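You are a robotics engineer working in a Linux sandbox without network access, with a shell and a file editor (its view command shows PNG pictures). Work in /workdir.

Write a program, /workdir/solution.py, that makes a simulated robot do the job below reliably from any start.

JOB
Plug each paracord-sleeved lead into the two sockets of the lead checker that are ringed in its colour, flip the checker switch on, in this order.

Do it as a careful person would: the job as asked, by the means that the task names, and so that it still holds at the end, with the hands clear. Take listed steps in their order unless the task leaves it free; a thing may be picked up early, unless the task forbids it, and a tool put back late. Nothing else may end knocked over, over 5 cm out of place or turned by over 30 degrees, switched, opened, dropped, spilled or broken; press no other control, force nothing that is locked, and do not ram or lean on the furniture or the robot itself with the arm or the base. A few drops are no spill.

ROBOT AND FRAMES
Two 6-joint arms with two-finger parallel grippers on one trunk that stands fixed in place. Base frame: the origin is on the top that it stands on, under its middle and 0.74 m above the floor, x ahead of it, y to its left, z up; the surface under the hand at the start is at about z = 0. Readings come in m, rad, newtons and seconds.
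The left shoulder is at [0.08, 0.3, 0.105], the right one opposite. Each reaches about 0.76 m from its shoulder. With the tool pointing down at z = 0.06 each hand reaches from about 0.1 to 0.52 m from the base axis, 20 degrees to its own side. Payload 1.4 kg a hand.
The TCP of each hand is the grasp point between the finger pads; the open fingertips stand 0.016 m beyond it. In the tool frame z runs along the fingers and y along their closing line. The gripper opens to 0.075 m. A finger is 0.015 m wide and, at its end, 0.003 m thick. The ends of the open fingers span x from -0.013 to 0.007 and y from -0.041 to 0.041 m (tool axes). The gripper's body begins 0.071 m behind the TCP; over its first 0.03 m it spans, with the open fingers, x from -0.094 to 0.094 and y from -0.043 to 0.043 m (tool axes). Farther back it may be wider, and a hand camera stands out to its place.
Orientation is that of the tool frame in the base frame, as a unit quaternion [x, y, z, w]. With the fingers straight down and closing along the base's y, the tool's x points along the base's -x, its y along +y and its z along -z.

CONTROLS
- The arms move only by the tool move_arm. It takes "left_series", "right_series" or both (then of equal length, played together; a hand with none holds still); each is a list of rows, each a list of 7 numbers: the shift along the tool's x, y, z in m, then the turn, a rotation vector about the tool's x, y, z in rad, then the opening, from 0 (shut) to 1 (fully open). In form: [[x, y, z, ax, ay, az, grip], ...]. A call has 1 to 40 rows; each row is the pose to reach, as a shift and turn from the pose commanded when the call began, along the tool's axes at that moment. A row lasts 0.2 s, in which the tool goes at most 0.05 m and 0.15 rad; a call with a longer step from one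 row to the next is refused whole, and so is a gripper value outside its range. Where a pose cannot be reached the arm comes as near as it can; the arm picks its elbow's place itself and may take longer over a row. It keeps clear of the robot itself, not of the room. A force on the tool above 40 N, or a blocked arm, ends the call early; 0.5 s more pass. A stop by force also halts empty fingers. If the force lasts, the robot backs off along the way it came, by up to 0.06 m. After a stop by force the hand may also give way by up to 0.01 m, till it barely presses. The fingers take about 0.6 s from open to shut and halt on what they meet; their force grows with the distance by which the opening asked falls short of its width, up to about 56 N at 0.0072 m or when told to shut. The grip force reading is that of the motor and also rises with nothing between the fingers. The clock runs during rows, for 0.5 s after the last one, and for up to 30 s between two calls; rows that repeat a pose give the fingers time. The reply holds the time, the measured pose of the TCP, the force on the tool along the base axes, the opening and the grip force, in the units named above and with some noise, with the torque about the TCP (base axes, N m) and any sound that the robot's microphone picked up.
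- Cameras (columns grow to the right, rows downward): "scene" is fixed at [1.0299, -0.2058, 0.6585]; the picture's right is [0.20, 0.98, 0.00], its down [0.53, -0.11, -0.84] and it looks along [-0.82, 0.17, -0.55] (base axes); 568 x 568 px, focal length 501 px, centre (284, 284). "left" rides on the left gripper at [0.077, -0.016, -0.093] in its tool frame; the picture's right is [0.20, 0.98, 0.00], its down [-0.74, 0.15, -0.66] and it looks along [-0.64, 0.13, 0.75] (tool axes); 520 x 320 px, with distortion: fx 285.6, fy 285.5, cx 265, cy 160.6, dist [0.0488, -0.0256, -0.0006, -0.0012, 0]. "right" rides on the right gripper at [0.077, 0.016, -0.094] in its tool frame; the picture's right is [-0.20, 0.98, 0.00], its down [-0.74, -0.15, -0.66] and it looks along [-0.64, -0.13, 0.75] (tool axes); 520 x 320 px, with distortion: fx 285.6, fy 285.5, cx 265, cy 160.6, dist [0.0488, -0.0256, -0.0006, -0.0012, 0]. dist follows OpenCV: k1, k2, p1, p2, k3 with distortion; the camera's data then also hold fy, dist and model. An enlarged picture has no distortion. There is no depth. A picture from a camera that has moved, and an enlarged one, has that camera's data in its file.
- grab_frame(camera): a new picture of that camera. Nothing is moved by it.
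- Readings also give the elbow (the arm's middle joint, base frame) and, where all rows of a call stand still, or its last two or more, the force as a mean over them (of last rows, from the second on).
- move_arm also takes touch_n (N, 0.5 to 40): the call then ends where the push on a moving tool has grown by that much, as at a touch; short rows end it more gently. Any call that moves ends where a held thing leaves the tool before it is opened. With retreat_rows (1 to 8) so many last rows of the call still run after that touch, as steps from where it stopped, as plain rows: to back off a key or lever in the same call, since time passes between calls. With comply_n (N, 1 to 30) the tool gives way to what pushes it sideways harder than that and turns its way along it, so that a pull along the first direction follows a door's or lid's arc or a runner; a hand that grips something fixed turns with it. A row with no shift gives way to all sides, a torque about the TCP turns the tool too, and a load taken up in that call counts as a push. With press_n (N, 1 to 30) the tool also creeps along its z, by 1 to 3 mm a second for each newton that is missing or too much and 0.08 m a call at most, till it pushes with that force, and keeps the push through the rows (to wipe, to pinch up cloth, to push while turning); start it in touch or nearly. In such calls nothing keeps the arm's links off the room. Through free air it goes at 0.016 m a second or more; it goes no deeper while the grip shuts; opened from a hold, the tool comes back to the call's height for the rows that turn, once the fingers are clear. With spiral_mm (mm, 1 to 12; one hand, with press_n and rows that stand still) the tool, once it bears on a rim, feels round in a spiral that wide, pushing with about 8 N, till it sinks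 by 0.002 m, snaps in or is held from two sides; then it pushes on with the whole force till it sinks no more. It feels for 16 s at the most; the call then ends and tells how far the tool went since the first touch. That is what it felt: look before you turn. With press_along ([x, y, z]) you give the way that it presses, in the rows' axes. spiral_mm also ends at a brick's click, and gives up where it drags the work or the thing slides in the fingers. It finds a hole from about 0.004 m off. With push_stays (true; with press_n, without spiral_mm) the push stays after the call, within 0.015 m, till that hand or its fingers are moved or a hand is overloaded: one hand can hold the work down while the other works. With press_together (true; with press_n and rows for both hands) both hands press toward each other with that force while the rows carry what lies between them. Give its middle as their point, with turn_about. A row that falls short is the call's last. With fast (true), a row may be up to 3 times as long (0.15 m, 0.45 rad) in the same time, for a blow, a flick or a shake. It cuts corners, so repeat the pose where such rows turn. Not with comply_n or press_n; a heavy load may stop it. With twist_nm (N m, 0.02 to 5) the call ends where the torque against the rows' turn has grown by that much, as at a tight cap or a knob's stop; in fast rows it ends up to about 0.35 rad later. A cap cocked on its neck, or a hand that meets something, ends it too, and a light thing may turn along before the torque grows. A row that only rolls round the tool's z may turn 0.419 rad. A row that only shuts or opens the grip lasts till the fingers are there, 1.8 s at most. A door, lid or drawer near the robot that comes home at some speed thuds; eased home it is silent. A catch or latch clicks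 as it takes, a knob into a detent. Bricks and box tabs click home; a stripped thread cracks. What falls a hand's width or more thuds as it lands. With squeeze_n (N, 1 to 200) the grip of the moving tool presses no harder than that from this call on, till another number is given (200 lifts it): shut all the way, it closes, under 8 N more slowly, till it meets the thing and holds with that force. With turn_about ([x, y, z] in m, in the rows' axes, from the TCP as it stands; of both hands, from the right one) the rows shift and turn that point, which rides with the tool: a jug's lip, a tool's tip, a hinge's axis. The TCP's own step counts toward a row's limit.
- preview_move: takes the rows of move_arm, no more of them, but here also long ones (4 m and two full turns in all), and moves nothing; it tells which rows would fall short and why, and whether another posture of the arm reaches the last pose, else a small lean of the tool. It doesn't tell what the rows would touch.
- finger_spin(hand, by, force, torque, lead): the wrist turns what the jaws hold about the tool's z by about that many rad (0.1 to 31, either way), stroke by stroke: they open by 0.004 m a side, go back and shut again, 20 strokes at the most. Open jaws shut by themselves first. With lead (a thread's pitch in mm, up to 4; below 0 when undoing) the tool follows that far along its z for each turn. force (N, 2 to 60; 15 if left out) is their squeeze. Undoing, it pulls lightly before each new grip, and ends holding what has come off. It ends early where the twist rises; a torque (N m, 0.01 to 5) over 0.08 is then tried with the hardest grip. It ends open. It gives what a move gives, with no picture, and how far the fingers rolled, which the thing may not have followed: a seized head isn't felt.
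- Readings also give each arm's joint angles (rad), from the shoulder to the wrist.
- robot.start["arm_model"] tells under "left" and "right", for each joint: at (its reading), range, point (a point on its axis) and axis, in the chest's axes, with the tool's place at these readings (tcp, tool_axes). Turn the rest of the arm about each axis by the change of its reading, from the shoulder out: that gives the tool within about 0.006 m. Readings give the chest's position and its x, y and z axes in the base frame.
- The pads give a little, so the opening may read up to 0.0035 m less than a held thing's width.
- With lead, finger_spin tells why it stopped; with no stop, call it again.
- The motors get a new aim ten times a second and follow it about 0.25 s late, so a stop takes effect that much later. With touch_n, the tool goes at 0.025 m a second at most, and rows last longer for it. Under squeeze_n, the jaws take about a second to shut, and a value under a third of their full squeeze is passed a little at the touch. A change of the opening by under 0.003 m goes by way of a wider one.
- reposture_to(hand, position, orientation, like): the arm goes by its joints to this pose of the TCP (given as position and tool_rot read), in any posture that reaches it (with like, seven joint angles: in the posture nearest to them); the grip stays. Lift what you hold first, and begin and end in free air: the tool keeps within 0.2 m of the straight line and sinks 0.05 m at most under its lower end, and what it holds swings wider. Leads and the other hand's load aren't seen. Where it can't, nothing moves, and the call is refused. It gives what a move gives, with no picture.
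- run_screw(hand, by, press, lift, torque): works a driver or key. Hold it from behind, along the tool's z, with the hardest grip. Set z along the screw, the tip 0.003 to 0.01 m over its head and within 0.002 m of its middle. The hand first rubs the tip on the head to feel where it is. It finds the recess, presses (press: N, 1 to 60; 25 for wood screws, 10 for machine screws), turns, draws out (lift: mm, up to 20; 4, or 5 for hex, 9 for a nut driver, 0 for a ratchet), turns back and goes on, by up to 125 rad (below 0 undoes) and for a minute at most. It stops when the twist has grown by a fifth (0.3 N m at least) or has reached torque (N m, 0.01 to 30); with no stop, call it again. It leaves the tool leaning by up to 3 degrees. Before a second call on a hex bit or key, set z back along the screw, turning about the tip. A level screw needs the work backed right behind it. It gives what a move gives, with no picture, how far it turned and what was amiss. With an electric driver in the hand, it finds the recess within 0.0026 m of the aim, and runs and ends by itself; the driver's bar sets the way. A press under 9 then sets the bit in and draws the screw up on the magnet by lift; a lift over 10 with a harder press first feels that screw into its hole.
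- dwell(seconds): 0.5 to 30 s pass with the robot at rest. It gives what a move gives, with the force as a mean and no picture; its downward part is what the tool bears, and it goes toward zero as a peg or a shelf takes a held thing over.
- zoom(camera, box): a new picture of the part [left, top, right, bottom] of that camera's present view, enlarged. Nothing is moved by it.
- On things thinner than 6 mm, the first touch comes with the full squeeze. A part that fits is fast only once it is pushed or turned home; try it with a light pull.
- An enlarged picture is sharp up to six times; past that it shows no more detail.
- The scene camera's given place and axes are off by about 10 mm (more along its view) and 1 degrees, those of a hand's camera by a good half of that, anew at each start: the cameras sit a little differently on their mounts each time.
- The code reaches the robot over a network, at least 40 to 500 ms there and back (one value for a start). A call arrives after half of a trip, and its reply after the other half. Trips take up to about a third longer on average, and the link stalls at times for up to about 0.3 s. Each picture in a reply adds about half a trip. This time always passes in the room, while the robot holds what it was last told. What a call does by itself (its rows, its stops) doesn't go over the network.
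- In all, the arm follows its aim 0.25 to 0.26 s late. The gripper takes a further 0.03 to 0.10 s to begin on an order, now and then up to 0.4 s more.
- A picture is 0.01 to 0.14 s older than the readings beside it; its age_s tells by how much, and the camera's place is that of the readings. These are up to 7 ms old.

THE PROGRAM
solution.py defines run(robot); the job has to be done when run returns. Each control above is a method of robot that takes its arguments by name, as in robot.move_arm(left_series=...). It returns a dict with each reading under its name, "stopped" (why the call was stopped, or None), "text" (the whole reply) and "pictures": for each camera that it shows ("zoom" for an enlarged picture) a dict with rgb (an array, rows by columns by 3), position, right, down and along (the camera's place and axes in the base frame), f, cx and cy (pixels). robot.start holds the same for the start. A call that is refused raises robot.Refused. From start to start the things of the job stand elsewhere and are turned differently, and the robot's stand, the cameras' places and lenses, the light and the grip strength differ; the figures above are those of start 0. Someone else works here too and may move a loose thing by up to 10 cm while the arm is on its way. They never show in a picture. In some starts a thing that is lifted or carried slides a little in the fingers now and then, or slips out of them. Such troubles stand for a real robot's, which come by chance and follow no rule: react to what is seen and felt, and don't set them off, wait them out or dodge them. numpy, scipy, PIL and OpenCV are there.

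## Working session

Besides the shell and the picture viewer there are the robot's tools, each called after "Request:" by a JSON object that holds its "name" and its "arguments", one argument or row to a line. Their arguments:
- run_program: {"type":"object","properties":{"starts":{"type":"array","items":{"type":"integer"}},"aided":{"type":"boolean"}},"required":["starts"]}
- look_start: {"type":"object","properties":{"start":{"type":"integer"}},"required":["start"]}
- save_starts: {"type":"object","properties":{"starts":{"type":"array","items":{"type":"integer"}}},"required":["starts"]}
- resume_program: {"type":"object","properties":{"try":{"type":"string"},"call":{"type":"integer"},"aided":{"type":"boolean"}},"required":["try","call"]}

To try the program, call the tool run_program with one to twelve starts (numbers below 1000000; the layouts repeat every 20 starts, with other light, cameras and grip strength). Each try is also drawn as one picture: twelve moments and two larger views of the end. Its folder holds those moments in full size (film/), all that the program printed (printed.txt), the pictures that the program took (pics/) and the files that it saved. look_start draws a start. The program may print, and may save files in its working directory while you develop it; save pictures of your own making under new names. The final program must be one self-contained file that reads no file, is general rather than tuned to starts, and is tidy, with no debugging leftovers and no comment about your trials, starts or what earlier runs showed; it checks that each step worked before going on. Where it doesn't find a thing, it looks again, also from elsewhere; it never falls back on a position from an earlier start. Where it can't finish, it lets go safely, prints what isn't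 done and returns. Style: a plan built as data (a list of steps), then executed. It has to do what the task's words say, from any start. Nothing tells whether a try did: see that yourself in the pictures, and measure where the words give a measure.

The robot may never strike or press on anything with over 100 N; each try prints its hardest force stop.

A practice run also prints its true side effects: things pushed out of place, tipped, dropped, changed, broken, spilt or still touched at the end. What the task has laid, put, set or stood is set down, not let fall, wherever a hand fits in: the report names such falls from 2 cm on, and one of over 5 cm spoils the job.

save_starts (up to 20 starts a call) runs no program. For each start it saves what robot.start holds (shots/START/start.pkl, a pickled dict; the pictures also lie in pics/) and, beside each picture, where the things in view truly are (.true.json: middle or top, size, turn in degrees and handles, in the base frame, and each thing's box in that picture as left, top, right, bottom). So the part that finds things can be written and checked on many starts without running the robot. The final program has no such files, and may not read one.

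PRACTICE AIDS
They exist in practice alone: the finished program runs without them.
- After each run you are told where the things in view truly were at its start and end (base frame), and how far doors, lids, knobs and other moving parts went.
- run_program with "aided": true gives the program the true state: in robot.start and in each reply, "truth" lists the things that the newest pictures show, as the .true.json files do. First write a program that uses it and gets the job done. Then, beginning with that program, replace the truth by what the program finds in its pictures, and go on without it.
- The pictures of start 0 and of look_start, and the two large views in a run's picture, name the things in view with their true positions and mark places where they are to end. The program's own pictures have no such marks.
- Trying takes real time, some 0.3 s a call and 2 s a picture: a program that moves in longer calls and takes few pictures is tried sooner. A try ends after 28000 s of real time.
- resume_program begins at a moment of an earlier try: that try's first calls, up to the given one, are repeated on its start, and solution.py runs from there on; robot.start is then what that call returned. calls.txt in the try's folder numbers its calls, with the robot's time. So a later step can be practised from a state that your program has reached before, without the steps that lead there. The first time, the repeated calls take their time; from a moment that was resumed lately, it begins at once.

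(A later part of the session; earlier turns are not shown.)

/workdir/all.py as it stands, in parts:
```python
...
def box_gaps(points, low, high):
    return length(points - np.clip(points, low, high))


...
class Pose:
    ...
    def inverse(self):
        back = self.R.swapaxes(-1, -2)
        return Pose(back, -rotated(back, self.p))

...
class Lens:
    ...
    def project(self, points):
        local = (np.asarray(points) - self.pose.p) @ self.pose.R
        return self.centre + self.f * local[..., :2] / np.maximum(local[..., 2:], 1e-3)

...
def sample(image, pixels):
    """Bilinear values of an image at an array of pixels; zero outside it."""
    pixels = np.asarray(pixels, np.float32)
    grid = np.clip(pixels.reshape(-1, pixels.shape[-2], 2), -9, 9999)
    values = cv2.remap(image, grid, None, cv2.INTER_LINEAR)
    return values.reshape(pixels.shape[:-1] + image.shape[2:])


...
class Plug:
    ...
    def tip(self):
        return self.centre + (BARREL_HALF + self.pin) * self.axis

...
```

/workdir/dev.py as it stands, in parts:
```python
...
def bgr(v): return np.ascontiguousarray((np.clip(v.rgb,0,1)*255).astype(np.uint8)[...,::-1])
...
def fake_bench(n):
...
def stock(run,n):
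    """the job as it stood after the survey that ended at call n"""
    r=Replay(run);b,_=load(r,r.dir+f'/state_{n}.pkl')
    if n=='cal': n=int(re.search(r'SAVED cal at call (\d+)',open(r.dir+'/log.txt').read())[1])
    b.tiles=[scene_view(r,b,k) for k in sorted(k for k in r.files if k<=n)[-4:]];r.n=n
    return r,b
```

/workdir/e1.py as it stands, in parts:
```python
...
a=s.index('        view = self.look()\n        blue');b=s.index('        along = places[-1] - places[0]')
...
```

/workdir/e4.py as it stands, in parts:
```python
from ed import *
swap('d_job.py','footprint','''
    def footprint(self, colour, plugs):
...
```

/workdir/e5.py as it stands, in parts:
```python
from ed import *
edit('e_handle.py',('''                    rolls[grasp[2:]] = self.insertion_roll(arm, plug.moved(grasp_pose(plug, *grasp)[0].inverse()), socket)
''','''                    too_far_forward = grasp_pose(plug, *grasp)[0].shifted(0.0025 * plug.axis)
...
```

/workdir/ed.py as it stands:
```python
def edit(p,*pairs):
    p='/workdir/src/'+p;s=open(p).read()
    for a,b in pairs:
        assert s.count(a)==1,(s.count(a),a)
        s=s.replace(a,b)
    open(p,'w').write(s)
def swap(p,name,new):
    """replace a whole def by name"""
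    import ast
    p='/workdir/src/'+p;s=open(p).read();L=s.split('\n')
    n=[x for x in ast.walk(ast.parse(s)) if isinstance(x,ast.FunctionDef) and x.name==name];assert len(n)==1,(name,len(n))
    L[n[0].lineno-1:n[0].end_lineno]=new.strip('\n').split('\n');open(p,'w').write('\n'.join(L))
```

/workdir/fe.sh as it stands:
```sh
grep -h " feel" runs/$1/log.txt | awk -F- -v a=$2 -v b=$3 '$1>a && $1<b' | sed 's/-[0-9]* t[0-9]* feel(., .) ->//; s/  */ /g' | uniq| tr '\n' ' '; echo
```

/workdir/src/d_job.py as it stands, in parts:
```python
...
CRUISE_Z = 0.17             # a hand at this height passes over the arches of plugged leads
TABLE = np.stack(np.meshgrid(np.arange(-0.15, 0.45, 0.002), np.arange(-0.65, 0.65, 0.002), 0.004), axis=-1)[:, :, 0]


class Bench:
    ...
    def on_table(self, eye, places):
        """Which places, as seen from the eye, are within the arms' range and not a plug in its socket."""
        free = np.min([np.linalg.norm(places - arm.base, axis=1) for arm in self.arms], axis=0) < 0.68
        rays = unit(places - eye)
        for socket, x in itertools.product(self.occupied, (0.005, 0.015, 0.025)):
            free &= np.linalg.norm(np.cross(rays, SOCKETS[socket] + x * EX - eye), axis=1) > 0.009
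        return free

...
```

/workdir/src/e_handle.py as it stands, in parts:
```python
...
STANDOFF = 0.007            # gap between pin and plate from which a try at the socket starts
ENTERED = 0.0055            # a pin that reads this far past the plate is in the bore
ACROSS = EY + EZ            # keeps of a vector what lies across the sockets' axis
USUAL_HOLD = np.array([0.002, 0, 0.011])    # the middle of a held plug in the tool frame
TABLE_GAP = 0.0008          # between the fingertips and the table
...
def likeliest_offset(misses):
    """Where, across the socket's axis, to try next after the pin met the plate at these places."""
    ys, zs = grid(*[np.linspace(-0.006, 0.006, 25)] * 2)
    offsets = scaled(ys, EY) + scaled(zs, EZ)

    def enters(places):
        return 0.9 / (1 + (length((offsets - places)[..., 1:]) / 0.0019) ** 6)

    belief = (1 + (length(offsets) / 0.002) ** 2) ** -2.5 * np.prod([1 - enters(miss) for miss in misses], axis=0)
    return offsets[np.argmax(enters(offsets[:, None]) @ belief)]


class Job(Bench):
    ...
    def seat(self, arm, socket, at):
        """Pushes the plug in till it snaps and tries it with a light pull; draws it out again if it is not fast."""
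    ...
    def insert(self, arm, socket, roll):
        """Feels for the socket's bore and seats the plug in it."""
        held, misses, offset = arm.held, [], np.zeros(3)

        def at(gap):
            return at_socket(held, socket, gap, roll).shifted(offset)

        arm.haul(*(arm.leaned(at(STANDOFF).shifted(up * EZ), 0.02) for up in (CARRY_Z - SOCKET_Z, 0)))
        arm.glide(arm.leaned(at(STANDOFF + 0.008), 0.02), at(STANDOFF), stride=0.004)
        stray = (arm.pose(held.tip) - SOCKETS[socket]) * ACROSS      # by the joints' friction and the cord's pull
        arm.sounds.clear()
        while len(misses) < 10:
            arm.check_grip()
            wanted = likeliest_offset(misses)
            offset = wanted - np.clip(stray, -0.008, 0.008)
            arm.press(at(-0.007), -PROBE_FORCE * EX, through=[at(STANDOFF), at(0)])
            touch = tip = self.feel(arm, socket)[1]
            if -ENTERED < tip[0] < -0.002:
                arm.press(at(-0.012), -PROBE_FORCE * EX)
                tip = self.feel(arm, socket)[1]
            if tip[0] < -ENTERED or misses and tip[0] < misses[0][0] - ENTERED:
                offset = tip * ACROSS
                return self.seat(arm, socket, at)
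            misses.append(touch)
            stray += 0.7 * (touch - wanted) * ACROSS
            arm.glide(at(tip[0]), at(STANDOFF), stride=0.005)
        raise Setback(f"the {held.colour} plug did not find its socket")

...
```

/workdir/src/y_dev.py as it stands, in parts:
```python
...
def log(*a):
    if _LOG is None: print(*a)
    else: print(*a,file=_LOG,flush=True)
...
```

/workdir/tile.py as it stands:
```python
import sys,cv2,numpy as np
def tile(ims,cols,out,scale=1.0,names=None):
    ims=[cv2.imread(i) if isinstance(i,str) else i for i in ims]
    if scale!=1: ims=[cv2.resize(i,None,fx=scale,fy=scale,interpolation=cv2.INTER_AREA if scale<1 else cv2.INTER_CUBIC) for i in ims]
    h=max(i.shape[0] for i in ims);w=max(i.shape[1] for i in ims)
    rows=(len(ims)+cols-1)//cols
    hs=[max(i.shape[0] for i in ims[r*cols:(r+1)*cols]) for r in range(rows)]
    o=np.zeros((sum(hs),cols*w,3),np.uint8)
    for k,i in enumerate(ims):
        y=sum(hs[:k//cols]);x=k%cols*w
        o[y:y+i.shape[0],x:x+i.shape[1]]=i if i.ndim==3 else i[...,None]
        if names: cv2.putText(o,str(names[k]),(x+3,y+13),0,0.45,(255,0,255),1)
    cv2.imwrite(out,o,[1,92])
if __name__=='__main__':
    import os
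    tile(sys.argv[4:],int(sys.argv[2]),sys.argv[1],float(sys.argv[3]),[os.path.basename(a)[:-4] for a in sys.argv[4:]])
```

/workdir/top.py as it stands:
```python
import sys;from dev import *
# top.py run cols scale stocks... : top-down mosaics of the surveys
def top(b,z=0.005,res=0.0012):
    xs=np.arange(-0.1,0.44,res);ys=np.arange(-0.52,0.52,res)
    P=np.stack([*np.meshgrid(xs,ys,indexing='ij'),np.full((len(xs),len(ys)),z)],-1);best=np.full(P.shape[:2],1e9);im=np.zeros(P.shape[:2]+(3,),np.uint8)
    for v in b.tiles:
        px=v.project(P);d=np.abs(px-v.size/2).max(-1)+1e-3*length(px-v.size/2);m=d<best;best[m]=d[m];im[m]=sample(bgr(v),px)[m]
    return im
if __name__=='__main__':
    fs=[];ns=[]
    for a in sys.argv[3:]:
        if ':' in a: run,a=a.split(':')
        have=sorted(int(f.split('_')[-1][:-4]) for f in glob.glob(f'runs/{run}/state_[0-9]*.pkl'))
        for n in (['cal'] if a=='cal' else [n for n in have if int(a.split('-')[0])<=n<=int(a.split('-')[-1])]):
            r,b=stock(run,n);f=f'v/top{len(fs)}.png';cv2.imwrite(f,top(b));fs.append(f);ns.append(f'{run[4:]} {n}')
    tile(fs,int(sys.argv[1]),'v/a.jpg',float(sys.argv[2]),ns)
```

```bash
cd /workdir; python3 lg.py '014_start202' 30 420 | cut -c1-900
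```

```text
014_start202: |38 learn_arm(L) -> None |46 survey() occ [] seated 0 knob 22.0 |72 learn_arm(R) -> None |80 survey() occ [] seated 0 knob 22.0
80 t182  (R, <purple c[113.8 -48.3 7.5] y-75.0 u0.1 s0.92>, (0, 0, -0.0698, 0.002), 5) |82 see ([114.4 -48.9 7.5] y-74.1 u0.0 s0.83>) |84 see ([115.4 -49.4 7.5] y-74.2 u0.0 s0.87>) g (0, 0, -0.0698, 0.002)) |88 h [1.4 -0.2 10.8] y-0.0 u-4.1 s0.74> w 13.7 |100 h [1.1 -0.3 11.1] y-0.0 u-4.3 s0.58> w 13.7 x1 |131 survey() occ [] seated 1 knob 22.0
131 t257  (L, <purple c[141.3 -82.1 7.5] y-116.3 u1.6 s0.95>, (0, 0, 0, 0.002), 3) |133 see ([142.4 -80.4 7.5] y-118.3 u0.0 s0.86>) |135 see ([143.1 -80.8 7.5] y-118.3 u-0.0 s0.82>) g (0, 0, 0, 0.002)) |139 h [2.4 0.1 10.3] y0.0 u0.2 s0.78> w 13.8 |147 h [2.3 0.1 10.4] y0.1 u0.2 s0.68> w 13.8 x1 |179 survey() occ [] seated 2 knob 22.0
179 t323  (R, <green c[112.7 -163.5 6] y-146.7 u-0.3 s0.85>, (0, 0, 0, 0.002), 4) |181 see ([112.9 -164.5 6] y-147.4 u0.0 s0.91>) |183 see ([112.7 -164.3 6] y-147.4 u0.0 s0.87>) g (0, 0, 0, 0.002)) |187 h [1.6 -0.2 13.3] y-0.0 u-0.1 s0.71> w 10.4 |194 h [1.4 -0.2 13.5] y-0.1 u-0.2 s0.77> w 10.4 x1 |221 survey() occ [] seated 3 knob 22.0
221 t384  (R, <green c[131.7 -198 6] y-118.5 u-0.3 s0.91>, (0, 0, 0, 0.002), 7) |223 see ([132.4 -200.1 6] y-119.0 u0.0 s0.89>) |225 see ([131.8 -200 7.5] y-119.2 u2.8 s0.88>) g (0, 0, 0, 0.002)) |229 h [0.8 0.1 12.7] y0.1 u-2.6 s0.75> w 10.7 |240 h [0.7 0 12.9] y0.0 u-2.7 s0.81> w 10.7 x1 |269 survey() occ [] seated 4 knob 22.0
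269 t451  (L, <yellow c[-38.1 260.1 7.5] y-162.2 u-1.1 s0.86>, (0, 0, 0, 0.002), 6) |271 see ([-37.5 260.6 7.5] y-162.0 u0.0 s0.88>) |273 see ([-37.7 260.2 7.5] y-162.1 u0.0 s0.87>) g (0, 0, 0, 0.002)) |277 h [0.4 0.1 10] y0.1 u-0.6 s0.69> w 13.6 |289 h [0.2 0.1 10.2] y0.2 u-0.8 s0.66> w 13.6 x1 |320 survey() occ [] seated 5 knob 22.0
320 t520  (L, <yellow c[-8.2 287.4 7.5] y148.6 u-0.8 s0.94>, (0, 0, 0, 0.002), 0) |322 see ([-7.6 287.6 7.5] y148.5 u0.0 s0.88>) |324 see ([-8 287.8 7.5] y148.5 u0.0 s0.87>) g (0, 0, 0, 0.002)) |328 h [1.6 0 10.6] y0.1 u-0.3 s0.82> w 13.5 |346 h [1.3 0.1 10.9] y0.2 u-0.5 s0.68> w 13.5 x1 |376 survey() occ [] seated 6 knob 22.0
376 t595  (L, <teal c[125 106.6 6] y79.3 u-0.4 s0.80>, (0, 0, 0, 0.002), 9) |378 see ([128.2 105.7 8.8] y92.3 u-15.6 s0.99>) |380 see ([128.5 105 9.1] y92.1 u-17.0 s0.95>) |382 see ([128.2 105.6 9.9] y92.2 u-16.4 s0.87>) g (0, 0, -0.0698, 0.002)) |386 h [0.7 0.2 12.6] y-0.0 u12.7 s0.83> w 10.6 |396 h [0.7 0.2 12.5] y-0.0 u12.7 s0.71> w 10.6
```

```bash
cd /workdir; for a in "014_start202 395 422" "013_start62 380 414" "014_start216 535 560" "014_start211 100 290" "013_start42 700 760" "013_start32 430 476"; do echo == $a; sh fe.sh $a; done
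```

```text
== 014_start202 395 422
402 (5.32, [ 2.1 -2. -4. ]) 404 (4.87, [-1.2 0.9 -1.4]) 406 (5.19, [ 0.9 0.5 -0.2]) 408 (5.22, [ 1.8 -0.2 1.6]) 410 (4.89, [-2. -0.2 -1.2]) 412 (5.39, [ 2. -3. 0.9]) 414 (5.64, [ 1.4 0.5 -0.6]) 416 (5.33, [2.2 1.6 3.4]) 418 (5.41, [1.8 2.5 0.4]) 420 (4.94, [-0.6 0.3 -1. ]) 
== 013_start62 380 414
394 (5.2, [ 0.9 -1. -2.3]) 396 (4.78, [-1.9 0.6 -0.9]) 398 (4.99, [-1. 0.3 -0.8]) 400 (5.31, [ 2.2 -0.2 1.8]) 402 (5.43, [ 2.5 -2.1 0.6]) 404 (5.49, [ 1.6 0.6 -0. ]) 406 (5.48, [2.1 2.5 1.4]) 408 (5.28, [ 2.2 3.1 -1.5]) 410 (5.43, [2.5 0.8 3.1]) 412 (5.53, [ 2.4 -2.6 -0.9]) 
== 014_start216 535 560
544 (4.49, [-2.2 -0.6 -0.8]) 545 (5.48, [-2.9 -0.8 -1.3]) 547 (4.47, [-2.1 1.6 0.8]) 548 (5.6, [-2.9 1. -0.7]) 550 (4.4, [-2.4 -1.2 -0.3]) 551 (5.65, [-3. -1.6 -1. ]) 553 (4.53, [-2. -0.2 1.4]) 554 (5.17, [-3.2 -0.6 1.3]) 556 (4.11, [-2.3 1.5 -2.1]) 557 (5.11, [-2.9 1.6 -2.3]) 
== 014_start211 100 290
105 (3, [-9.2 -0.3 -0.6]) 106 (2.92, [-11.3 -0.5 -0.7]) 107 (2.81, [-12.8 -0.4 -1.3]) 108 (3.87, [-16.7 -0.4 -0.8]) 109 (3.38, [-17.6 -0.4 -0.9]) 110 (5.1, [-17.7 -0.2 -1.3]) 111 (7.01, [-17.7 0.3 -1.5]) 112 (8.96, [-17.7 0.4 -1.6]) 113 (10.9, [-18.5 0.6 -1.7]) 114 (12.4, [-21.7 0.8 -1.8]) 115 (12.3, [-26.5 0.5 -1.5]) 116 (12.2, [-28.6 0.9 -1.4]) 117 (0.107, [-29.7 0.2 -1. ]) 118 (-3.39, [-28.4 -0.8 -1.1]) 155 (4.56, [-1.7 0. -0.2]) 157 (4.32, [-1.6 -0.2 -0.1]) 159 (3.04, [-10. 0.2 2.1]) 160 (3.21, [-11.8 0.1 1.7]) 161 (4.95, [-11.6 0.5 1.5]) 162 (6.02, [-16.2 0.2 1.6]) 163 (5.97, [-17.3 0.5 1.3]) 164 (7.93, [-16.7 0.9 0.8]) 165 (10, [-16.2 1.1 0.7]) 166 (12.1, [-16. 1.4 0.6]) 167 (14, [-16.8 1.4 0.5]) 168 (14.5, [-26.2 1.2 1.7]) 169 (-0.611, [-29.1 -0.5 2.1]) 170 (-4.03, [-29.4 -1. 1.8]) 205 (3.74, [-7. 0.2 -0.9]) 206 (4.41, [-7.7 0.2 -1.3]) 207 (6.24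, [-8. 0.4 -1.1]) 208 (8.71, [-8.1 0.6 -1.5]) 209 (10.8, [-7.9 0.9 -1.2]) 210 (12.3, [-11.6 1. -1.3]) 211 (-0.27, [-13.2 0.5 -0.5]) 212 (-3.38, [-13.5 -0.3 -1.2]) 251 (4.46, [-2. -0.4 0.1]) 252 (5.65, [-2.5 0. -0.8]) 254 (4, [-2.9 0.5 1. ]) 255 (5.02, [-3.5 1. 0.7]) 257 (4.55, [-1.8 0.4 -2.6]) 259 (4.4, [-2.2 -1.9 0.2]) 260 (5.32, [-2.4 -1.6 -0.3]) 262 (4.21, [-2.7 1.4 1. ]) 263 (4.63, [-3.8 1.3 1.6]) 265 (4.52, [-2. 2.3 -1.5]) 267 (3.36, [-6.2 0.4 2.8]) 268 (2.76, [-8.8 -0.3 2.7]) 269 (2.84, [-9. -0.1 2.7]) 270 (4.39, [-9.2 0.5 2.9]) 271 (6.3, [-9.6 0.9 2.5]) 272 (8.31, [-10. 0.8 2.2]) 273 (10.3, [-10.1 0.9 2.2]) 274 (12.1, [-11.2 1.3 2.2]) 275 (13.8, [-14.5 1.5 2. ]) 276 (-0.353, [-15.5 1. 2.4]) 277 (-3.39, [-14.1 0.1 2. ]) 
== 013_start42 700 760
731 (4.45, [-1.1 0.3 -1.1]) 733 (4.65, [-1. -0.1 0.9]) 735 (4.15, [-1.1 -1.1 -0. ]) 737 (4.68, [-1.2 1.7 0.6]) 739 (3.85, [-4.6 -0.8 -3.7]) 740 (4.25, [-7.8 -0.9 -4. ]) 741 (5.17, [-8.8 -1.2 -4.5]) 742 (7.21, [-9.1 -1.7 -4.8]) 743 (9.43, [-8.9 -2.1 -5. ]) 744 (11.7, [-9. -2.4 -5.2]) 745 (14.1, [-8.9 -2.5 -5.3]) 746 (16.4, [-8.6 -2.9 -5.2]) 747 (18.9, [-8.4 -3.3 -5.3]) 748 (20.1, [-9. -3.8 -5.4]) 749 (20.1, [-11.3 -3.8 -5.1]) 750 (20.1, [-12.7 -3.9 -5.4]) 751 (-0.0702, [-13.6 -0.5 -3.9]) 752 (-3.65, [-12.9 0.9 -4.1]) 
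== 013_start32 430 476
452 (2.19, [-12.3 0.7 3.5]) 453 (1.89, [-13.7 0.6 3.4]) 454 (3.34, [-13.7 0.3 3. ]) 455 (4.9, [-13.7 0.1 2.6]) 456 (6.82, [-14.1 -0. 2.9]) 457 (7.29, [-20.2 0.6 2.7]) 458 (7.13, [-21.3 0. 2.9]) 459 (8.88, [-21.3 -0.1 2.5]) 460 (10.5, [-21.4 -0.2 2.7]) 461 (12.3, [-21.5 -0.5 2.5]) 462 (14.3, [-21.8 -1.1 2.4]) 463 (16.6, [-22. -1.2 2.5]) 464 (18.7, [-22.5 -1.7 2.4]) 465 (20.8, [-24.1 -2.3 2.3]) 466 (0.0926, [-22.6 0.2 3.2]) 467 (-0.181, [-19.4 1.5 2.8]) 468 (-0.233, [-18.9 1.6 2.3]) 469 (-1.78, [-18.4 2.1 2.6]) 470 (-3.93, [-18.1 2.4 2.4]) 471 (-6.32, [-17.7 2.7 2.8]) 472 (-1.85, [10.4 -3.3 -1.1]) 
```

```bash
cd /workdir; python3 top.py 2 0.9 014_start202:cal 376-520; ls runs/014_start202 runs/014_start202/film
```

```text
runs/014_start202:
calls.pkl
calls.txt
film
film.png
log.txt
pics
printed.txt
solution.py
state_131.pkl
state_179.pkl
state_221.pkl
state_269.pkl
state_320.pkl
state_376.pkl
state_441.pkl
state_464.pkl
state_519.pkl
state_523.pkl
state_527.pkl
state_531.pkl
state_535.pkl
state_539.pkl
state_543.pkl
state_547.pkl
state_551.pkl
state_555.pkl
state_559.pkl
state_563.pkl
state_567.pkl
state_571.pkl
state_575.pkl
state_579.pkl
state_583.pkl
state_587.pkl
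state_591.pkl
state_595.pkl
state_599.pkl
state_603.pkl
state_cal.pkl

runs/014_start202/film:
00_0s.png
01_35s.png
02_89s.png
03_115s.png
04_172s.png
05_215s.png
06_301s.png
07_373s.png
08_514s.png
09_637s.png
10_826s.png
11_878s.png
```

View /workdir/v/a.jpg

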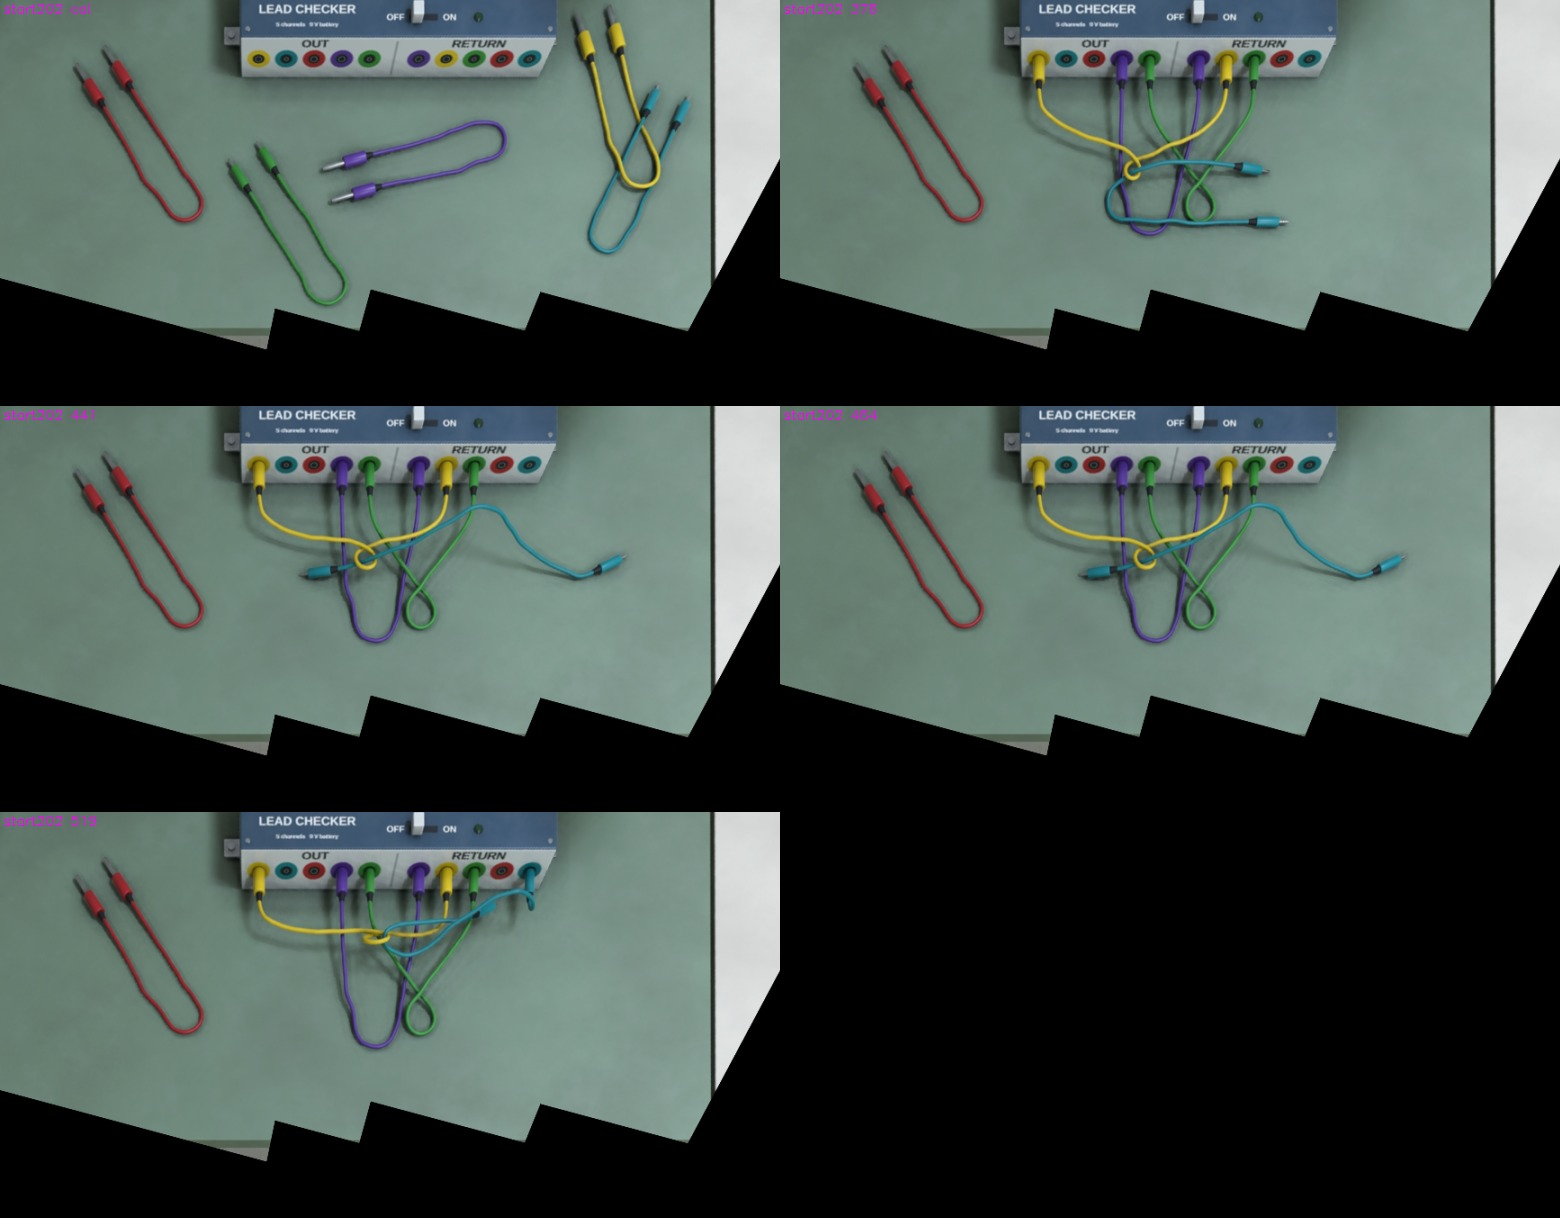

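```bash
cd /workdir; cat src/z_exp3.py src/z_exp1.py; cat > t60.py <<'E'
from dev import *
P=[]
for n in range(20):
    try: b,pl=fake_bench(n)
    except Exception as e: print(n,e);continue
    o=b.arms[0].origin.inverse()
    print(n,'origin',o.p[:2].round(3),'world x %.2f..%.2f y %.2f..%.2f'%(*[f([p.centre[i] for p in pl]) for i in (0,1) for f in (min,max)],),'base x %.2f..%.2f y %.2f..%.2f'%(*[f([o(p.centre)[i] for p in pl]) for i in (0,1) for f in (min,max)],))
E
python3 t60.py
```

```text
def main(robot):
    b,x=load(robot,'/workdir/runs/007_start0/state_aimed_green.pkl')
    for a in b.arms:a.aim=a.q
    roll,socket=x['roll'],x['socket'];arm=b.arms[x['side']];w=b.other(arm);SOCK=SOCKETS[socket]
    held=Plug('green',SMALL,[.00312,.00094,.01],[1,.0095,.0083])
    def state():
        F,p=arm.pressing(-EX);p=held.moved(p);return F,(p.tip-SOCK)*1000,p.axis[1:]*1000
    at=lambda g:b.holding(held,b.before_socket(held,socket,g),roll)
    res=[]
    for k in range(4):
        d=np.random.randn(3)*.003*[0,1,1];A=arm.angles_for(at(0.008));amp=(1,1,2,2)[k]
        shake=[(1 - i // 2 / 10) * (-1) ** (i // 2) for i in range(20)]
        arm.send(np.concatenate([arm.paced(arm.track([at(0.008).shifted(d),at(0.008)]),.005),A+amp*scaled(shake+[0,0],np.array([.006,.006,-.006,.008,.008,.008]))]))
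        log('settle',amp,(arm.q-arm.aim)*1000,state());res.append(arm.q-arm.aim)
    arm.aim=arm.aim+np.mean(res[2:],axis=0)
    for dz in (-3,-2,-1,0,1,2,3):
        for dy in (-3,-2,-1,0,1,2,3):
            if abs(dy)+abs(dz)>4:continue
            off=np.array([0,dy,dz])/1000
            arm.glide(arm.pose.shifted((0.006-state()[1][0]/1000)*EX),at(.007).shifted(off),at(.001).shifted(off),stride=.003);s0=state()
            arm.send(np.array([arm.braced(at(-.001).shifted(off),-f*EX) for f in (0,1,2,3,4,4)]));s1=state()
            log(dy,dz,'free',s0[1],'pressed F %.1f'%s1[0],s1[1],s1[2])
            arm.glide(at(s1[1][0]/1000).shifted(off),at(.004).shifted(off),stride=.004)
            for f in (2,4,6,9,12):
                if state()[1][0]>0: break
                arm.send(arm.paced(np.array([arm.braced(at(0),f*EX)]*2),.01));log('  pull',f,state())
    arm.glide(at(.007),at(.001),stride=.003)
    F=0
    for k in range(30):
        g=state()[1][0]/1000
        tr=arm.send(arm.paced(np.array([arm.braced(at(g-.002),-F*EX)]*2),0.01))
        F=state()[0];log(state(),arm.force)
        if g-state()[1][0]/1000<0.001:F+=1
        if tr or F>18:break
    w.look(SOCK+0.02*EX,0.04)
    arm.glide(at(state()[1][0]/1000),stride=0.01);log('relaxed',state())
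    arm.set_opening(0.019);log('open',state());arm.glide(arm.leaned(arm.pose.shifted([0.004,0,0.04])),stride=0.01);w.look(SOCK+0.02*EX,0.04)
run=harness(main)
def main(robot):
    b=Bench(robot);b.find_checker();log(b.colours,b.kinds);b.survey()
    for s in SIDES: b.learn_arm(s)
    for a in b.arms: log(a.side,len(a.sightings),a.errors*1000)
    log('calls',robot.n)
run=harness(main)
0 origin [ 0.25 -0.03] world x -0.03..0.27 y -0.43..0.33 base x 0.22..0.52 y -0.46..0.30
1 origin [ 0.25 -0.03] world x -0.07..0.22 y -0.35..0.31 base x 0.18..0.47 y -0.38..0.28
2 origin [0.3  0.07] world x -0.05..0.16 y -0.40..0.39 base x 0.25..0.46 y -0.33..0.45
3 origin [ 0.25 -0.03] world x 0.03..0.25 y -0.41..0.28 base x 0.28..0.50 y -0.44..0.25
4 origin [ 0.25 -0.03] world x -0.04..0.19 y -0.40..0.38 base x 0.21..0.44 y -0.43..0.35
5 origin [0.25 0.02] world x -0.05..0.11 y -0.42..0.38 base x 0.20..0.36 y -0.41..0.39
6 origin [ 0.25 -0.03] world x -0.07..0.27 y -0.38..0.36 base x 0.18..0.52 y -0.42..0.33
7 origin [0.25 0.02] world x -0.00..0.22 y -0.40..0.30 base x 0.25..0.47 y -0.38..0.32
8 origin [ 0.25 -0.03] world x -0.01..0.22 y -0.40..0.37 base x 0.24..0.47 y -0.43..0.34
9 origin [ 0.25 -0.03] world x -0.07..0.14 y -0.41..0.33 base x 0.18..0.39 y -0.45..0.29
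10 origin [ 0.25 -0.03] world x 0.03..0.20 y -0.45..0.37 base x 0.28..0.45 y -0.48..0.33
11 origin [ 0.25 -0.03] world x -0.03..0.22 y -0.36..0.37 base x 0.23..0.47 y -0.39..0.34
12 origin [ 0.25 -0.03] world x -0.09..0.12 y -0.32..0.37 base x 0.16..0.37 y -0.35..0.34
13 origin [ 0.25 -0.03] world x -0.04..0.19 y -0.37..0.37 base x 0.21..0.44 y -0.40..0.34
14 origin [ 0.25 -0.03] world x -0.06..0.15 y -0.41..0.32 base x 0.19..0.40 y -0.44..0.29
15 origin [0.3  0.07] world x -0.07..0.23 y -0.44..0.36 base x 0.23..0.53 y -0.37..0.43
16 origin [ 0.25 -0.03] world x -0.00..0.19 y -0.39..0.34 base x 0.25..0.45 y -0.42..0.30
17 origin [ 0.25 -0.03] world x -0.05..0.16 y -0.35..0.40 base x 0.20..0.41 y -0.38..0.36
18 origin [ 0.25 -0.03] world x -0.02..0.25 y -0.38..0.39 base x 0.23..0.50 y -0.42..0.36
19 origin [ 0.25 -0.03] world x -0.05..0.17 y -0.39..0.30 base x 0.20..0.43 y -0.43..0.27
```

```bash
cd /workdir; cat > t61.py <<'E'
from dev import *
fs=[];ns=[]
for d in sorted(glob.glob('runs/01[34]_*')):
    run=d.split('/')[-1];r,b=stock(run,'cal');res=0.004
    xs=np.arange(-0.1,0.85,res);ys=np.arange(-0.9,0.9,res)
    P=np.stack([*np.meshgrid(xs,ys,indexing='ij'),np.full((len(xs),len(ys)),0.004)],-1);P=b.arms[0].origin(P.reshape(-1,3)).reshape(P.shape)
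    best=np.full(P.shape[:2],1e9);im=np.zeros(P.shape[:2]+(3,),np.uint8)
    for v in b.tiles:
        px=v.project(P);dd=np.abs(px-v.size/2).max(-1);m=dd<best;best[m]=dd[m];im[m]=sample(bgr(v),px)[m]
    cv2.rectangle(im,(int((0.9-.5)/res),int(.1/res)),(int((0.9+.5)/res),int((0.1+.62)/res)),(0,0,255),1)
    f=f'v/top{len(fs)}.png';cv2.imwrite(f,im);fs.append(f);ns.append(run[9:])
tile(fs,4,'v/a.jpg',0.85,ns)
E
python3 t61.py
```

```text
(no output)
```

View /workdir/v/a.jpg

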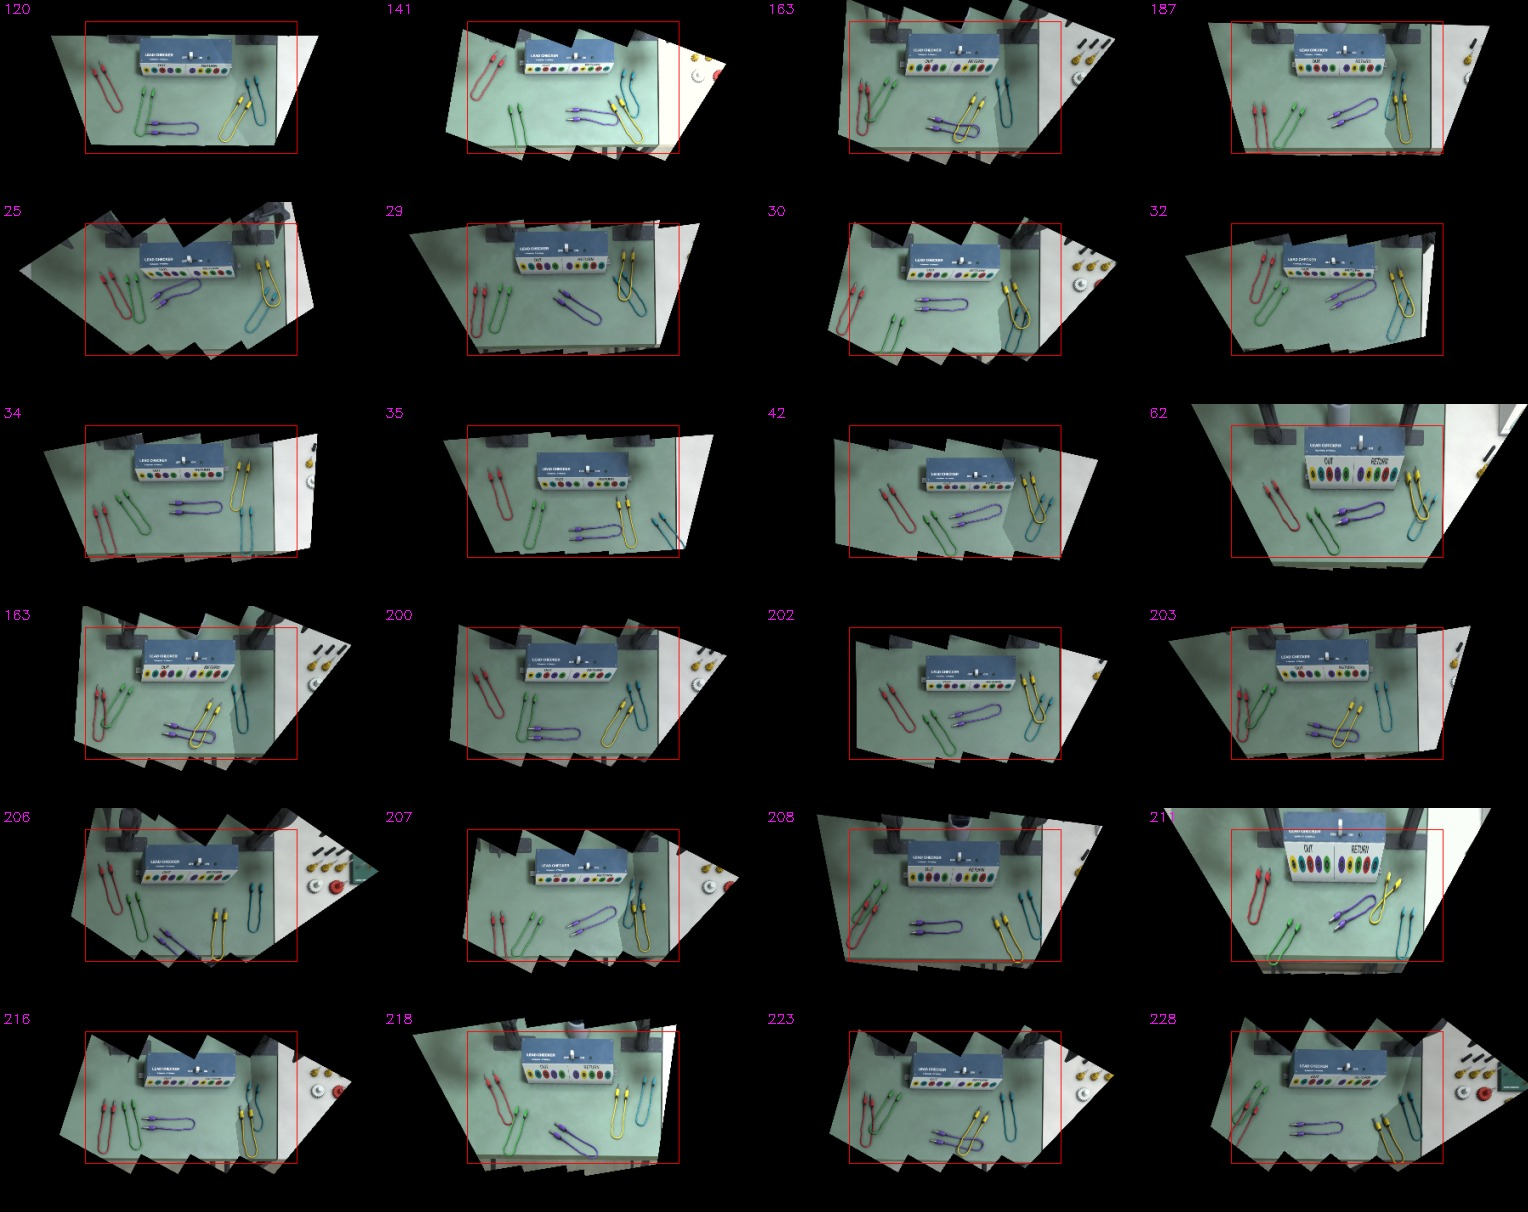

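```bash
cd /workdir; cat > e6.py <<'E'
from ed import *
edit('d_job.py',
('''TABLE = np.stack(np.meshgrid(np.arange(-0.15, 0.45, 0.002), np.arange(-0.65, 0.65, 0.002), 0.004), axis=-1)[:, :, 0]
''','''TABLE = np.stack(np.meshgrid(np.arange(-0.22, 0.35, 0.002), np.arange(-0.62, 0.51, 0.002), 0.004), axis=-1)[:, :, 0]
'''),
('''are within the arms' range and not a plug in its socket."""
        free = np.min([np.linalg.norm(places - arm.base, axis=1) for arm in self.arms], axis=0) < 0.68
''','''are on the checker's table and not a plug in its socket."""
        free = box_gaps(places[:, :2], TABLE[0, 0, :2], TABLE[-1, -1, :2]) == 0
'''))
edit('e_handle.py',
('''ENTERED = 0.0055            # a pin that reads this far past the plate is in the bore
''','''ENTERED = 0.0055            # a pin that reads this far past the plate is in the bore
DEEPER = 0.0027             # so is one that gets this much farther than it did at another try
'''),
('''    """Where, across the socket's axis, to try next after the pin met the plate at these places."""
''','''    """Where, across the socket's axis, to try next after the pin came to a stop at these places."""
    if misses and np.ptp([miss[0] for miss in misses]) > DEEPER:
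        return min(misses, key=lambda miss: miss[0]) * ACROSS
'''),
('''            if tip[0] < -ENTERED or misses and tip[0] < misses[0][0] - ENTERED:
                offset = tip * ACROSS
                return self.seat(arm, socket, at)
            misses.append(touch)
''','''            if tip[0] < -ENTERED or any(touch[0] < miss[0] - DEEPER for miss in misses):
                offset = tip * ACROSS
                return self.seat(arm, socket, at)
            misses.append(touch)
'''))
E
python3 e6.py; cat > t62.py <<'E'
import re,glob,numpy as np
# first-touch readings of every insertion
for f in sorted(glob.glob('runs/01[1-4]_*/log.txt')):
    cur=[];last=-9
    for l in open(f):
        m=re.match(r'(\d+)-\d+ t\d+ feel\(., (\d)\) -> \((\S+), \[(.*)\]',l)
        if m:
            n=int(m[1]);v=np.array(m[4].split(),float)
            if n-last>1: cur.append([v])
            else: cur[-1].append(v)
            last=n
        m=re.search(r' insert\((.), (\d), (\S+)\) (\S+)',l)
        if m:
            if len(cur)>1 or m[4]!='->': print(f.split('/')[1],m[1],m[2],m[3],m[4],' '.join('%.1f(%.1f,%.1f)'%tuple(c[0]) for c in cur))
            cur=[]
E
python3 t62.py
```

```text
011_start1 R 7 0 -> -1.3(-0.5,-1.4) -6.1(-0.6,-0.1)
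011_start1 L 1 -0.262 SETBACK -1.6(2.1,-1.3) -1.2(2.2,-2.3) -1.2(1.9,-2.3) -1.6(2.4,-0.4) -1.4(2.3,-1.2) -1.4(2.2,-1.2) -4.0(-0.7,-0.4) -1.6(1.9,-0.7) -1.4(2.0,-0.4)
011_start1 L 1 -0.262 -> -1.3(2.1,-1.9) -1.6(2.2,-0.8) -4.4(-0.6,-0.7)
011_start2 L 0 -0.209 SETBACK -2.4(3.5,-2.6) -2.1(4.7,-2.3) -2.1(4.1,-1.3) -2.5(3.8,-2.5) -2.4(3.7,-2.3) -2.3(3.5,-2.5) -2.3(3.9,-3.3) -2.2(4.3,-2.3) -2.3(4.1,-2.2)
011_start2 R 0 0 -> -0.9(2.2,-1.2) -1.9(0.9,-1.1) -2.4(0.1,-1.2) -10.4(-0.8,0.4)
011_start2 R 9 0.681 SETBACK -1.7(-2.8,-4.0) -2.1(-1.4,-2.8) -1.4(-2.2,-3.8) -1.4(-2.2,-4.0) -1.5(-2.7,-4.8) -1.7(-2.7,-2.8) -1.8(-3.2,-3.9) -1.4(-3.1,-3.1) -1.8(-3.1,-2.5)
011_start2 R 9 0.681 SETBACK -2.0(-2.5,-2.3) -2.1(-2.4,-2.2) -2.0(-2.3,-3.2) -2.1(-3.1,-3.1) -1.6(-3.5,-4.3) -2.2(-2.1,-3.9) -2.2(-2.2,-3.9) -2.1(-2.3,-3.4) -2.1(-2.1,-3.6)
011_start3 R 8 0 -> -2.3(0.3,0.4) -1.1(-1.0,-2.4) -10.0(-0.4,2.1)
011_start3 L 1 -0.209 -> -2.1(1.0,-1.3) -1.6(1.4,-2.6) -1.6(1.3,-2.2) -2.0(1.5,-0.7) -1.6(1.3,-1.5) -4.1(-1.0,-0.3) -1.6(2.9,-0.7) -5.2(-1.0,0.1)
011_start4 L 1 -0.262 -> -2.1(2.6,-1.8) -5.6(0.6,-1.0)
011_start5 L 1 -0.0524 -> -2.4(1.3,-1.0) -6.4(-0.3,0.4)
011_start6 R 7 0 -> -1.1(-1.5,-2.7) -1.2(-1.7,-2.5) -2.1(-0.1,-1.2) -5.3(-0.3,-0.2)
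011_start6 R 2 0 -> -0.5(-0.3,-1.5) -1.3(-0.1,-1.2) -11.2(-0.1,0.7)
011_start6 R 8 0.0524 -> -1.3(-2.9,-3.7) -1.4(-2.9,-3.8) -1.4(-2.5,-3.2) -1.5(-2.3,-3.2) -1.5(-3.5,-3.5) -1.6(-2.3,-2.7) -2.4(-0.5,-1.7) -11.7(-0.6,0.5)
011_start6 L 1 -0.262 SETBACK -1.0(2.8,-1.8) -0.8(3.0,-1.4) -0.8(3.6,-1.9) -1.0(1.8,-1.3) -1.1(2.0,-0.8) -1.5(2.1,-1.4) -1.1(2.9,-1.1) -1.2(2.0,-0.6) -1.3(1.9,-1.0)
011_start6 L 1 -0.524 SETBACK -0.2(1.6,-2.2) -0.1(2.4,-2.6) -0.4(2.0,-1.9) -0.4(2.4,-2.7) -0.1(1.8,-1.7) -0.2(1.0,-1.4) -0.0(1.4,-2.1) -0.3(1.2,-1.4) -0.1(1.7,-1.2)
011_start6 L 1 -0.471 SETBACK 0.6(2.4,-1.9) 0.6(1.3,-1.7) 0.5(0.2,-2.3) 0.7(1.2,-1.4) 0.9(0.7,-0.8) 0.8(1.9,-0.7) 0.7(0.7,-1.2) 0.9(0.6,-0.6) 0.8(-0.1,0.1)
011_start6 L 1 -0.524 SETBACK -0.0(1.7,-1.4) -0.5(2.5,-1.4) -0.2(2.5,-1.2) -0.2(2.7,-1.9) -0.3(2.5,-1.2) -0.3(2.8,-1.6) 0.1(1.9,-1.0) -0.4(2.3,-1.2) -0.0(0.7,-1.8)
011_start6 L 1 -0.628 SETBACK -1.7(1.4,-1.0) -1.7(1.8,-1.5) -1.6(1.9,-0.9) -1.6(1.8,-2.4) -1.6(1.3,-2.1) -1.7(1.4,-1.8) -1.3(1.3,-1.8) -1.6(1.2,-0.2) -1.5(0.5,-0.6)
011_start6 L 1 -0.314 SETBACK -0.2(2.9,-1.9) -0.1(2.5,-1.4) -0.0(2.5,-1.5) -0.0(2.4,-1.9) -0.3(1.6,-1.1) -0.3(2.9,-0.8) -0.1(2.2,-0.5) -0.9(0.4,1.0) -0.2(0.9,-1.5)
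011_start6 L 1 -0.419 SETBACK 1.1(0.6,-2.4) 1.1(0.7,-1.7) 0.9(1.0,-1.5) 1.3(1.3,-0.5) 0.9(0.2,-1.4) 1.4(0.7,-0.9) 1.0(0.2,0.5) 0.9(0.1,-1.3) 1.5(-0.1,-1.0)
011_start6 L 1 -0.314 SETBACK -0.2(2.2,-0.3) -0.1(1.9,-1.2) -0.1(2.3,-0.8) -0.3(0.3,-1.0) -1.0(0.2,0.8) -0.4(-1.4,-1.1) 0.1(0.5,-0.8) -3.0(0.2,2.0) 0.3(-0.4,-1.1)
011_start6 L 1 -0.314 SETBACK -0.3(2.2,-1.3) -0.5(2.2,-0.9) -0.4(1.9,-1.3) -0.3(1.9,-1.1) -0.4(2.1,-0.8) -0.6(0.9,-1.3) -0.2(1.2,-0.7) -0.3(1.3,0.1) -0.7(0.1,-0.2)
011_start6 L 1 -0.367 SETBACK -0.5(1.9,-0.8) -0.5(1.1,-0.9) -3.2(0.6,2.3) -0.6(-0.1,-0.7) -3.2(0.5,2.2) -0.5(0.1,-2.1) -0.1(0.2,-0.7) -0.8(-0.7,0.1) -0.6(-2.1,0.0)
011_start6 L 1 -0.628 SETBACK -2.3(0.8,-0.2) -1.6(-0.5,-0.4) -1.6(0.8,-0.4) -1.7(0.3,0.3) -2.0(-0.7,0.5) -1.8(2.1,2.2) -1.8(-1.0,-3.2) -1.7(-0.8,0.3) -1.6(-1.0,2.0)
011_start6 R 1 0.0524 -> 1.6(1.9,-4.5) 1.7(2.4,-5.7) 0.3(0.9,-2.3) -5.0(0.0,-0.8)
011_start7 L 6 0 -> -2.7(0.2,-1.1) -11.4(0.1,1.9)
011_start7 L 0 -0.209 -> -2.8(2.7,-1.0) -12.2(0.2,1.5)
011_start7 R 8 0.157 SETBACK -2.4(-4.1,-1.9) -1.9(-4.3,-2.6) -2.1(-4.3,-1.2) -1.8(-4.0,-2.1) -2.3(-3.5,-0.9) -1.9(-3.7,-2.7) -1.8(-4.3,-1.0) -1.7(-4.1,-2.2) -2.2(-3.5,-2.0)
011_start7 R 8 0.209 -> -2.2(-2.7,-1.3) -10.8(0.4,0.6)
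011_start7 L 1 -0.0524 -> -3.1(4.4,-1.2) -3.1(4.9,-1.0) -3.1(4.4,-2.2) -3.1(4.2,-0.8) -7.1(0.6,0.4)
011_start8 R 4 0 -> 0.3(-0.8,-2.2) 0.4(-1.7,-2.2) -6.0(0.3,-0.8)
011_start8 R 7 0 SETBACK -2.1(-3.5,-1.8) -2.2(-3.8,-2.2) -2.0(-3.6,-1.6) -2.2(-3.6,-2.1) -2.3(-3.6,-1.6) -2.2(-4.1,-1.7) -1.9(-3.8,-1.9) -2.6(-4.0,-1.5) -2.1(-3.3,-1.1)
011_start8 R 2 0 -> -0.6(0.1,-1.2) -1.9(0.4,0.1) -10.3(0.0,1.5)
012_start12 L 1 -0.209 SETBACK -2.9(-0.3,-1.7) -2.7(2.0,0.6)
012_start14 L 1 -0.262 -> 0.2(0.9,-3.6) -6.6(-0.3,-0.2)
012_start14 R 2 0 SETBACK -9.0(0.0,-0.2)
012_start17 L 9 0 -> -2.6(-0.8,-1.2) -5.7(-0.0,0.1)
012_start18 R 5 0 -> -1.7(1.2,-0.3) -0.7(-2.4,-1.0) -10.2(0.3,2.8)
012_start18 R 2 0 -> -0.1(0.8,-1.9) -10.2(0.4,1.2)
012_start9 L 6 -0.157 SETBACK -3.4(-2.0,-2.3)
013_start163 R 2 0 -> -0.9(1.3,-1.1) -10.0(1.0,2.0)
013_start187 R 5 0 -> -2.7(-1.5,-0.1) -11.9(0.1,3.3)
013_start187 R 3 0 -> -1.6(0.6,-1.4) -12.2(0.3,2.4)
013_start32 L 0 -0.419 SETBACK -12.3(0.7,3.5)
013_start35 L 1 0 -> -2.1(0.1,-1.3) -5.8(-2.0,0.2)
013_start42 L 1 -0.105 -> -1.1(0.3,-1.1) -1.0(-0.1,0.9) -1.1(-1.1,-0.0) -1.2(1.7,0.6) -4.6(-0.8,-3.7)
013_start62 L 9 -0.157 SETBACK 0.9(-1.0,-2.3) -1.9(0.6,-0.9) -1.0(0.3,-0.8) 2.2(-0.2,1.8) 2.5(-2.1,0.6) 1.6(0.6,-0.0) 2.1(2.5,1.4) 2.2(3.1,-1.5) 2.5(0.8,3.1) 2.4(-2.6,-0.9)
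014_start202 L 9 -0.105 SETBACK 2.1(-2.0,-4.0) -1.2(0.9,-1.4) 0.9(0.5,-0.2) 1.8(-0.2,1.6) -2.0(-0.2,-1.2) 2.0(-3.0,0.9) 1.4(0.5,-0.6) 2.2(1.6,3.4) 1.8(2.5,0.4) -0.6(0.3,-1.0)
014_start207 L 0 -0.314 -> -1.9(1.3,-3.6) -10.7(-0.7,1.3)
014_start208 L 1 -0.262 -> -1.9(3.5,-0.2) -4.9(0.6,-1.0)
014_start211 R 3 0 -> -1.7(0.0,-0.2) -1.6(-0.2,-0.1) -10.0(0.2,2.1)
014_start211 R 7 0 -> -2.0(-0.4,0.1) -2.9(0.5,1.0) -1.8(0.4,-2.6) -2.2(-1.9,0.2) -2.7(1.4,1.0) -2.0(2.3,-1.5) -6.2(0.4,2.8)
014_start216 L 1 -0.209 SETBACK -2.2(-0.6,-0.8) -2.1(1.6,0.8) -2.4(-1.2,-0.3) -2.0(-0.2,1.4) -2.3(1.5,-2.1)
014_start216 L 1 -0.419 -> -2.4(-0.9,-0.5) -2.4(-0.4,1.9)
```

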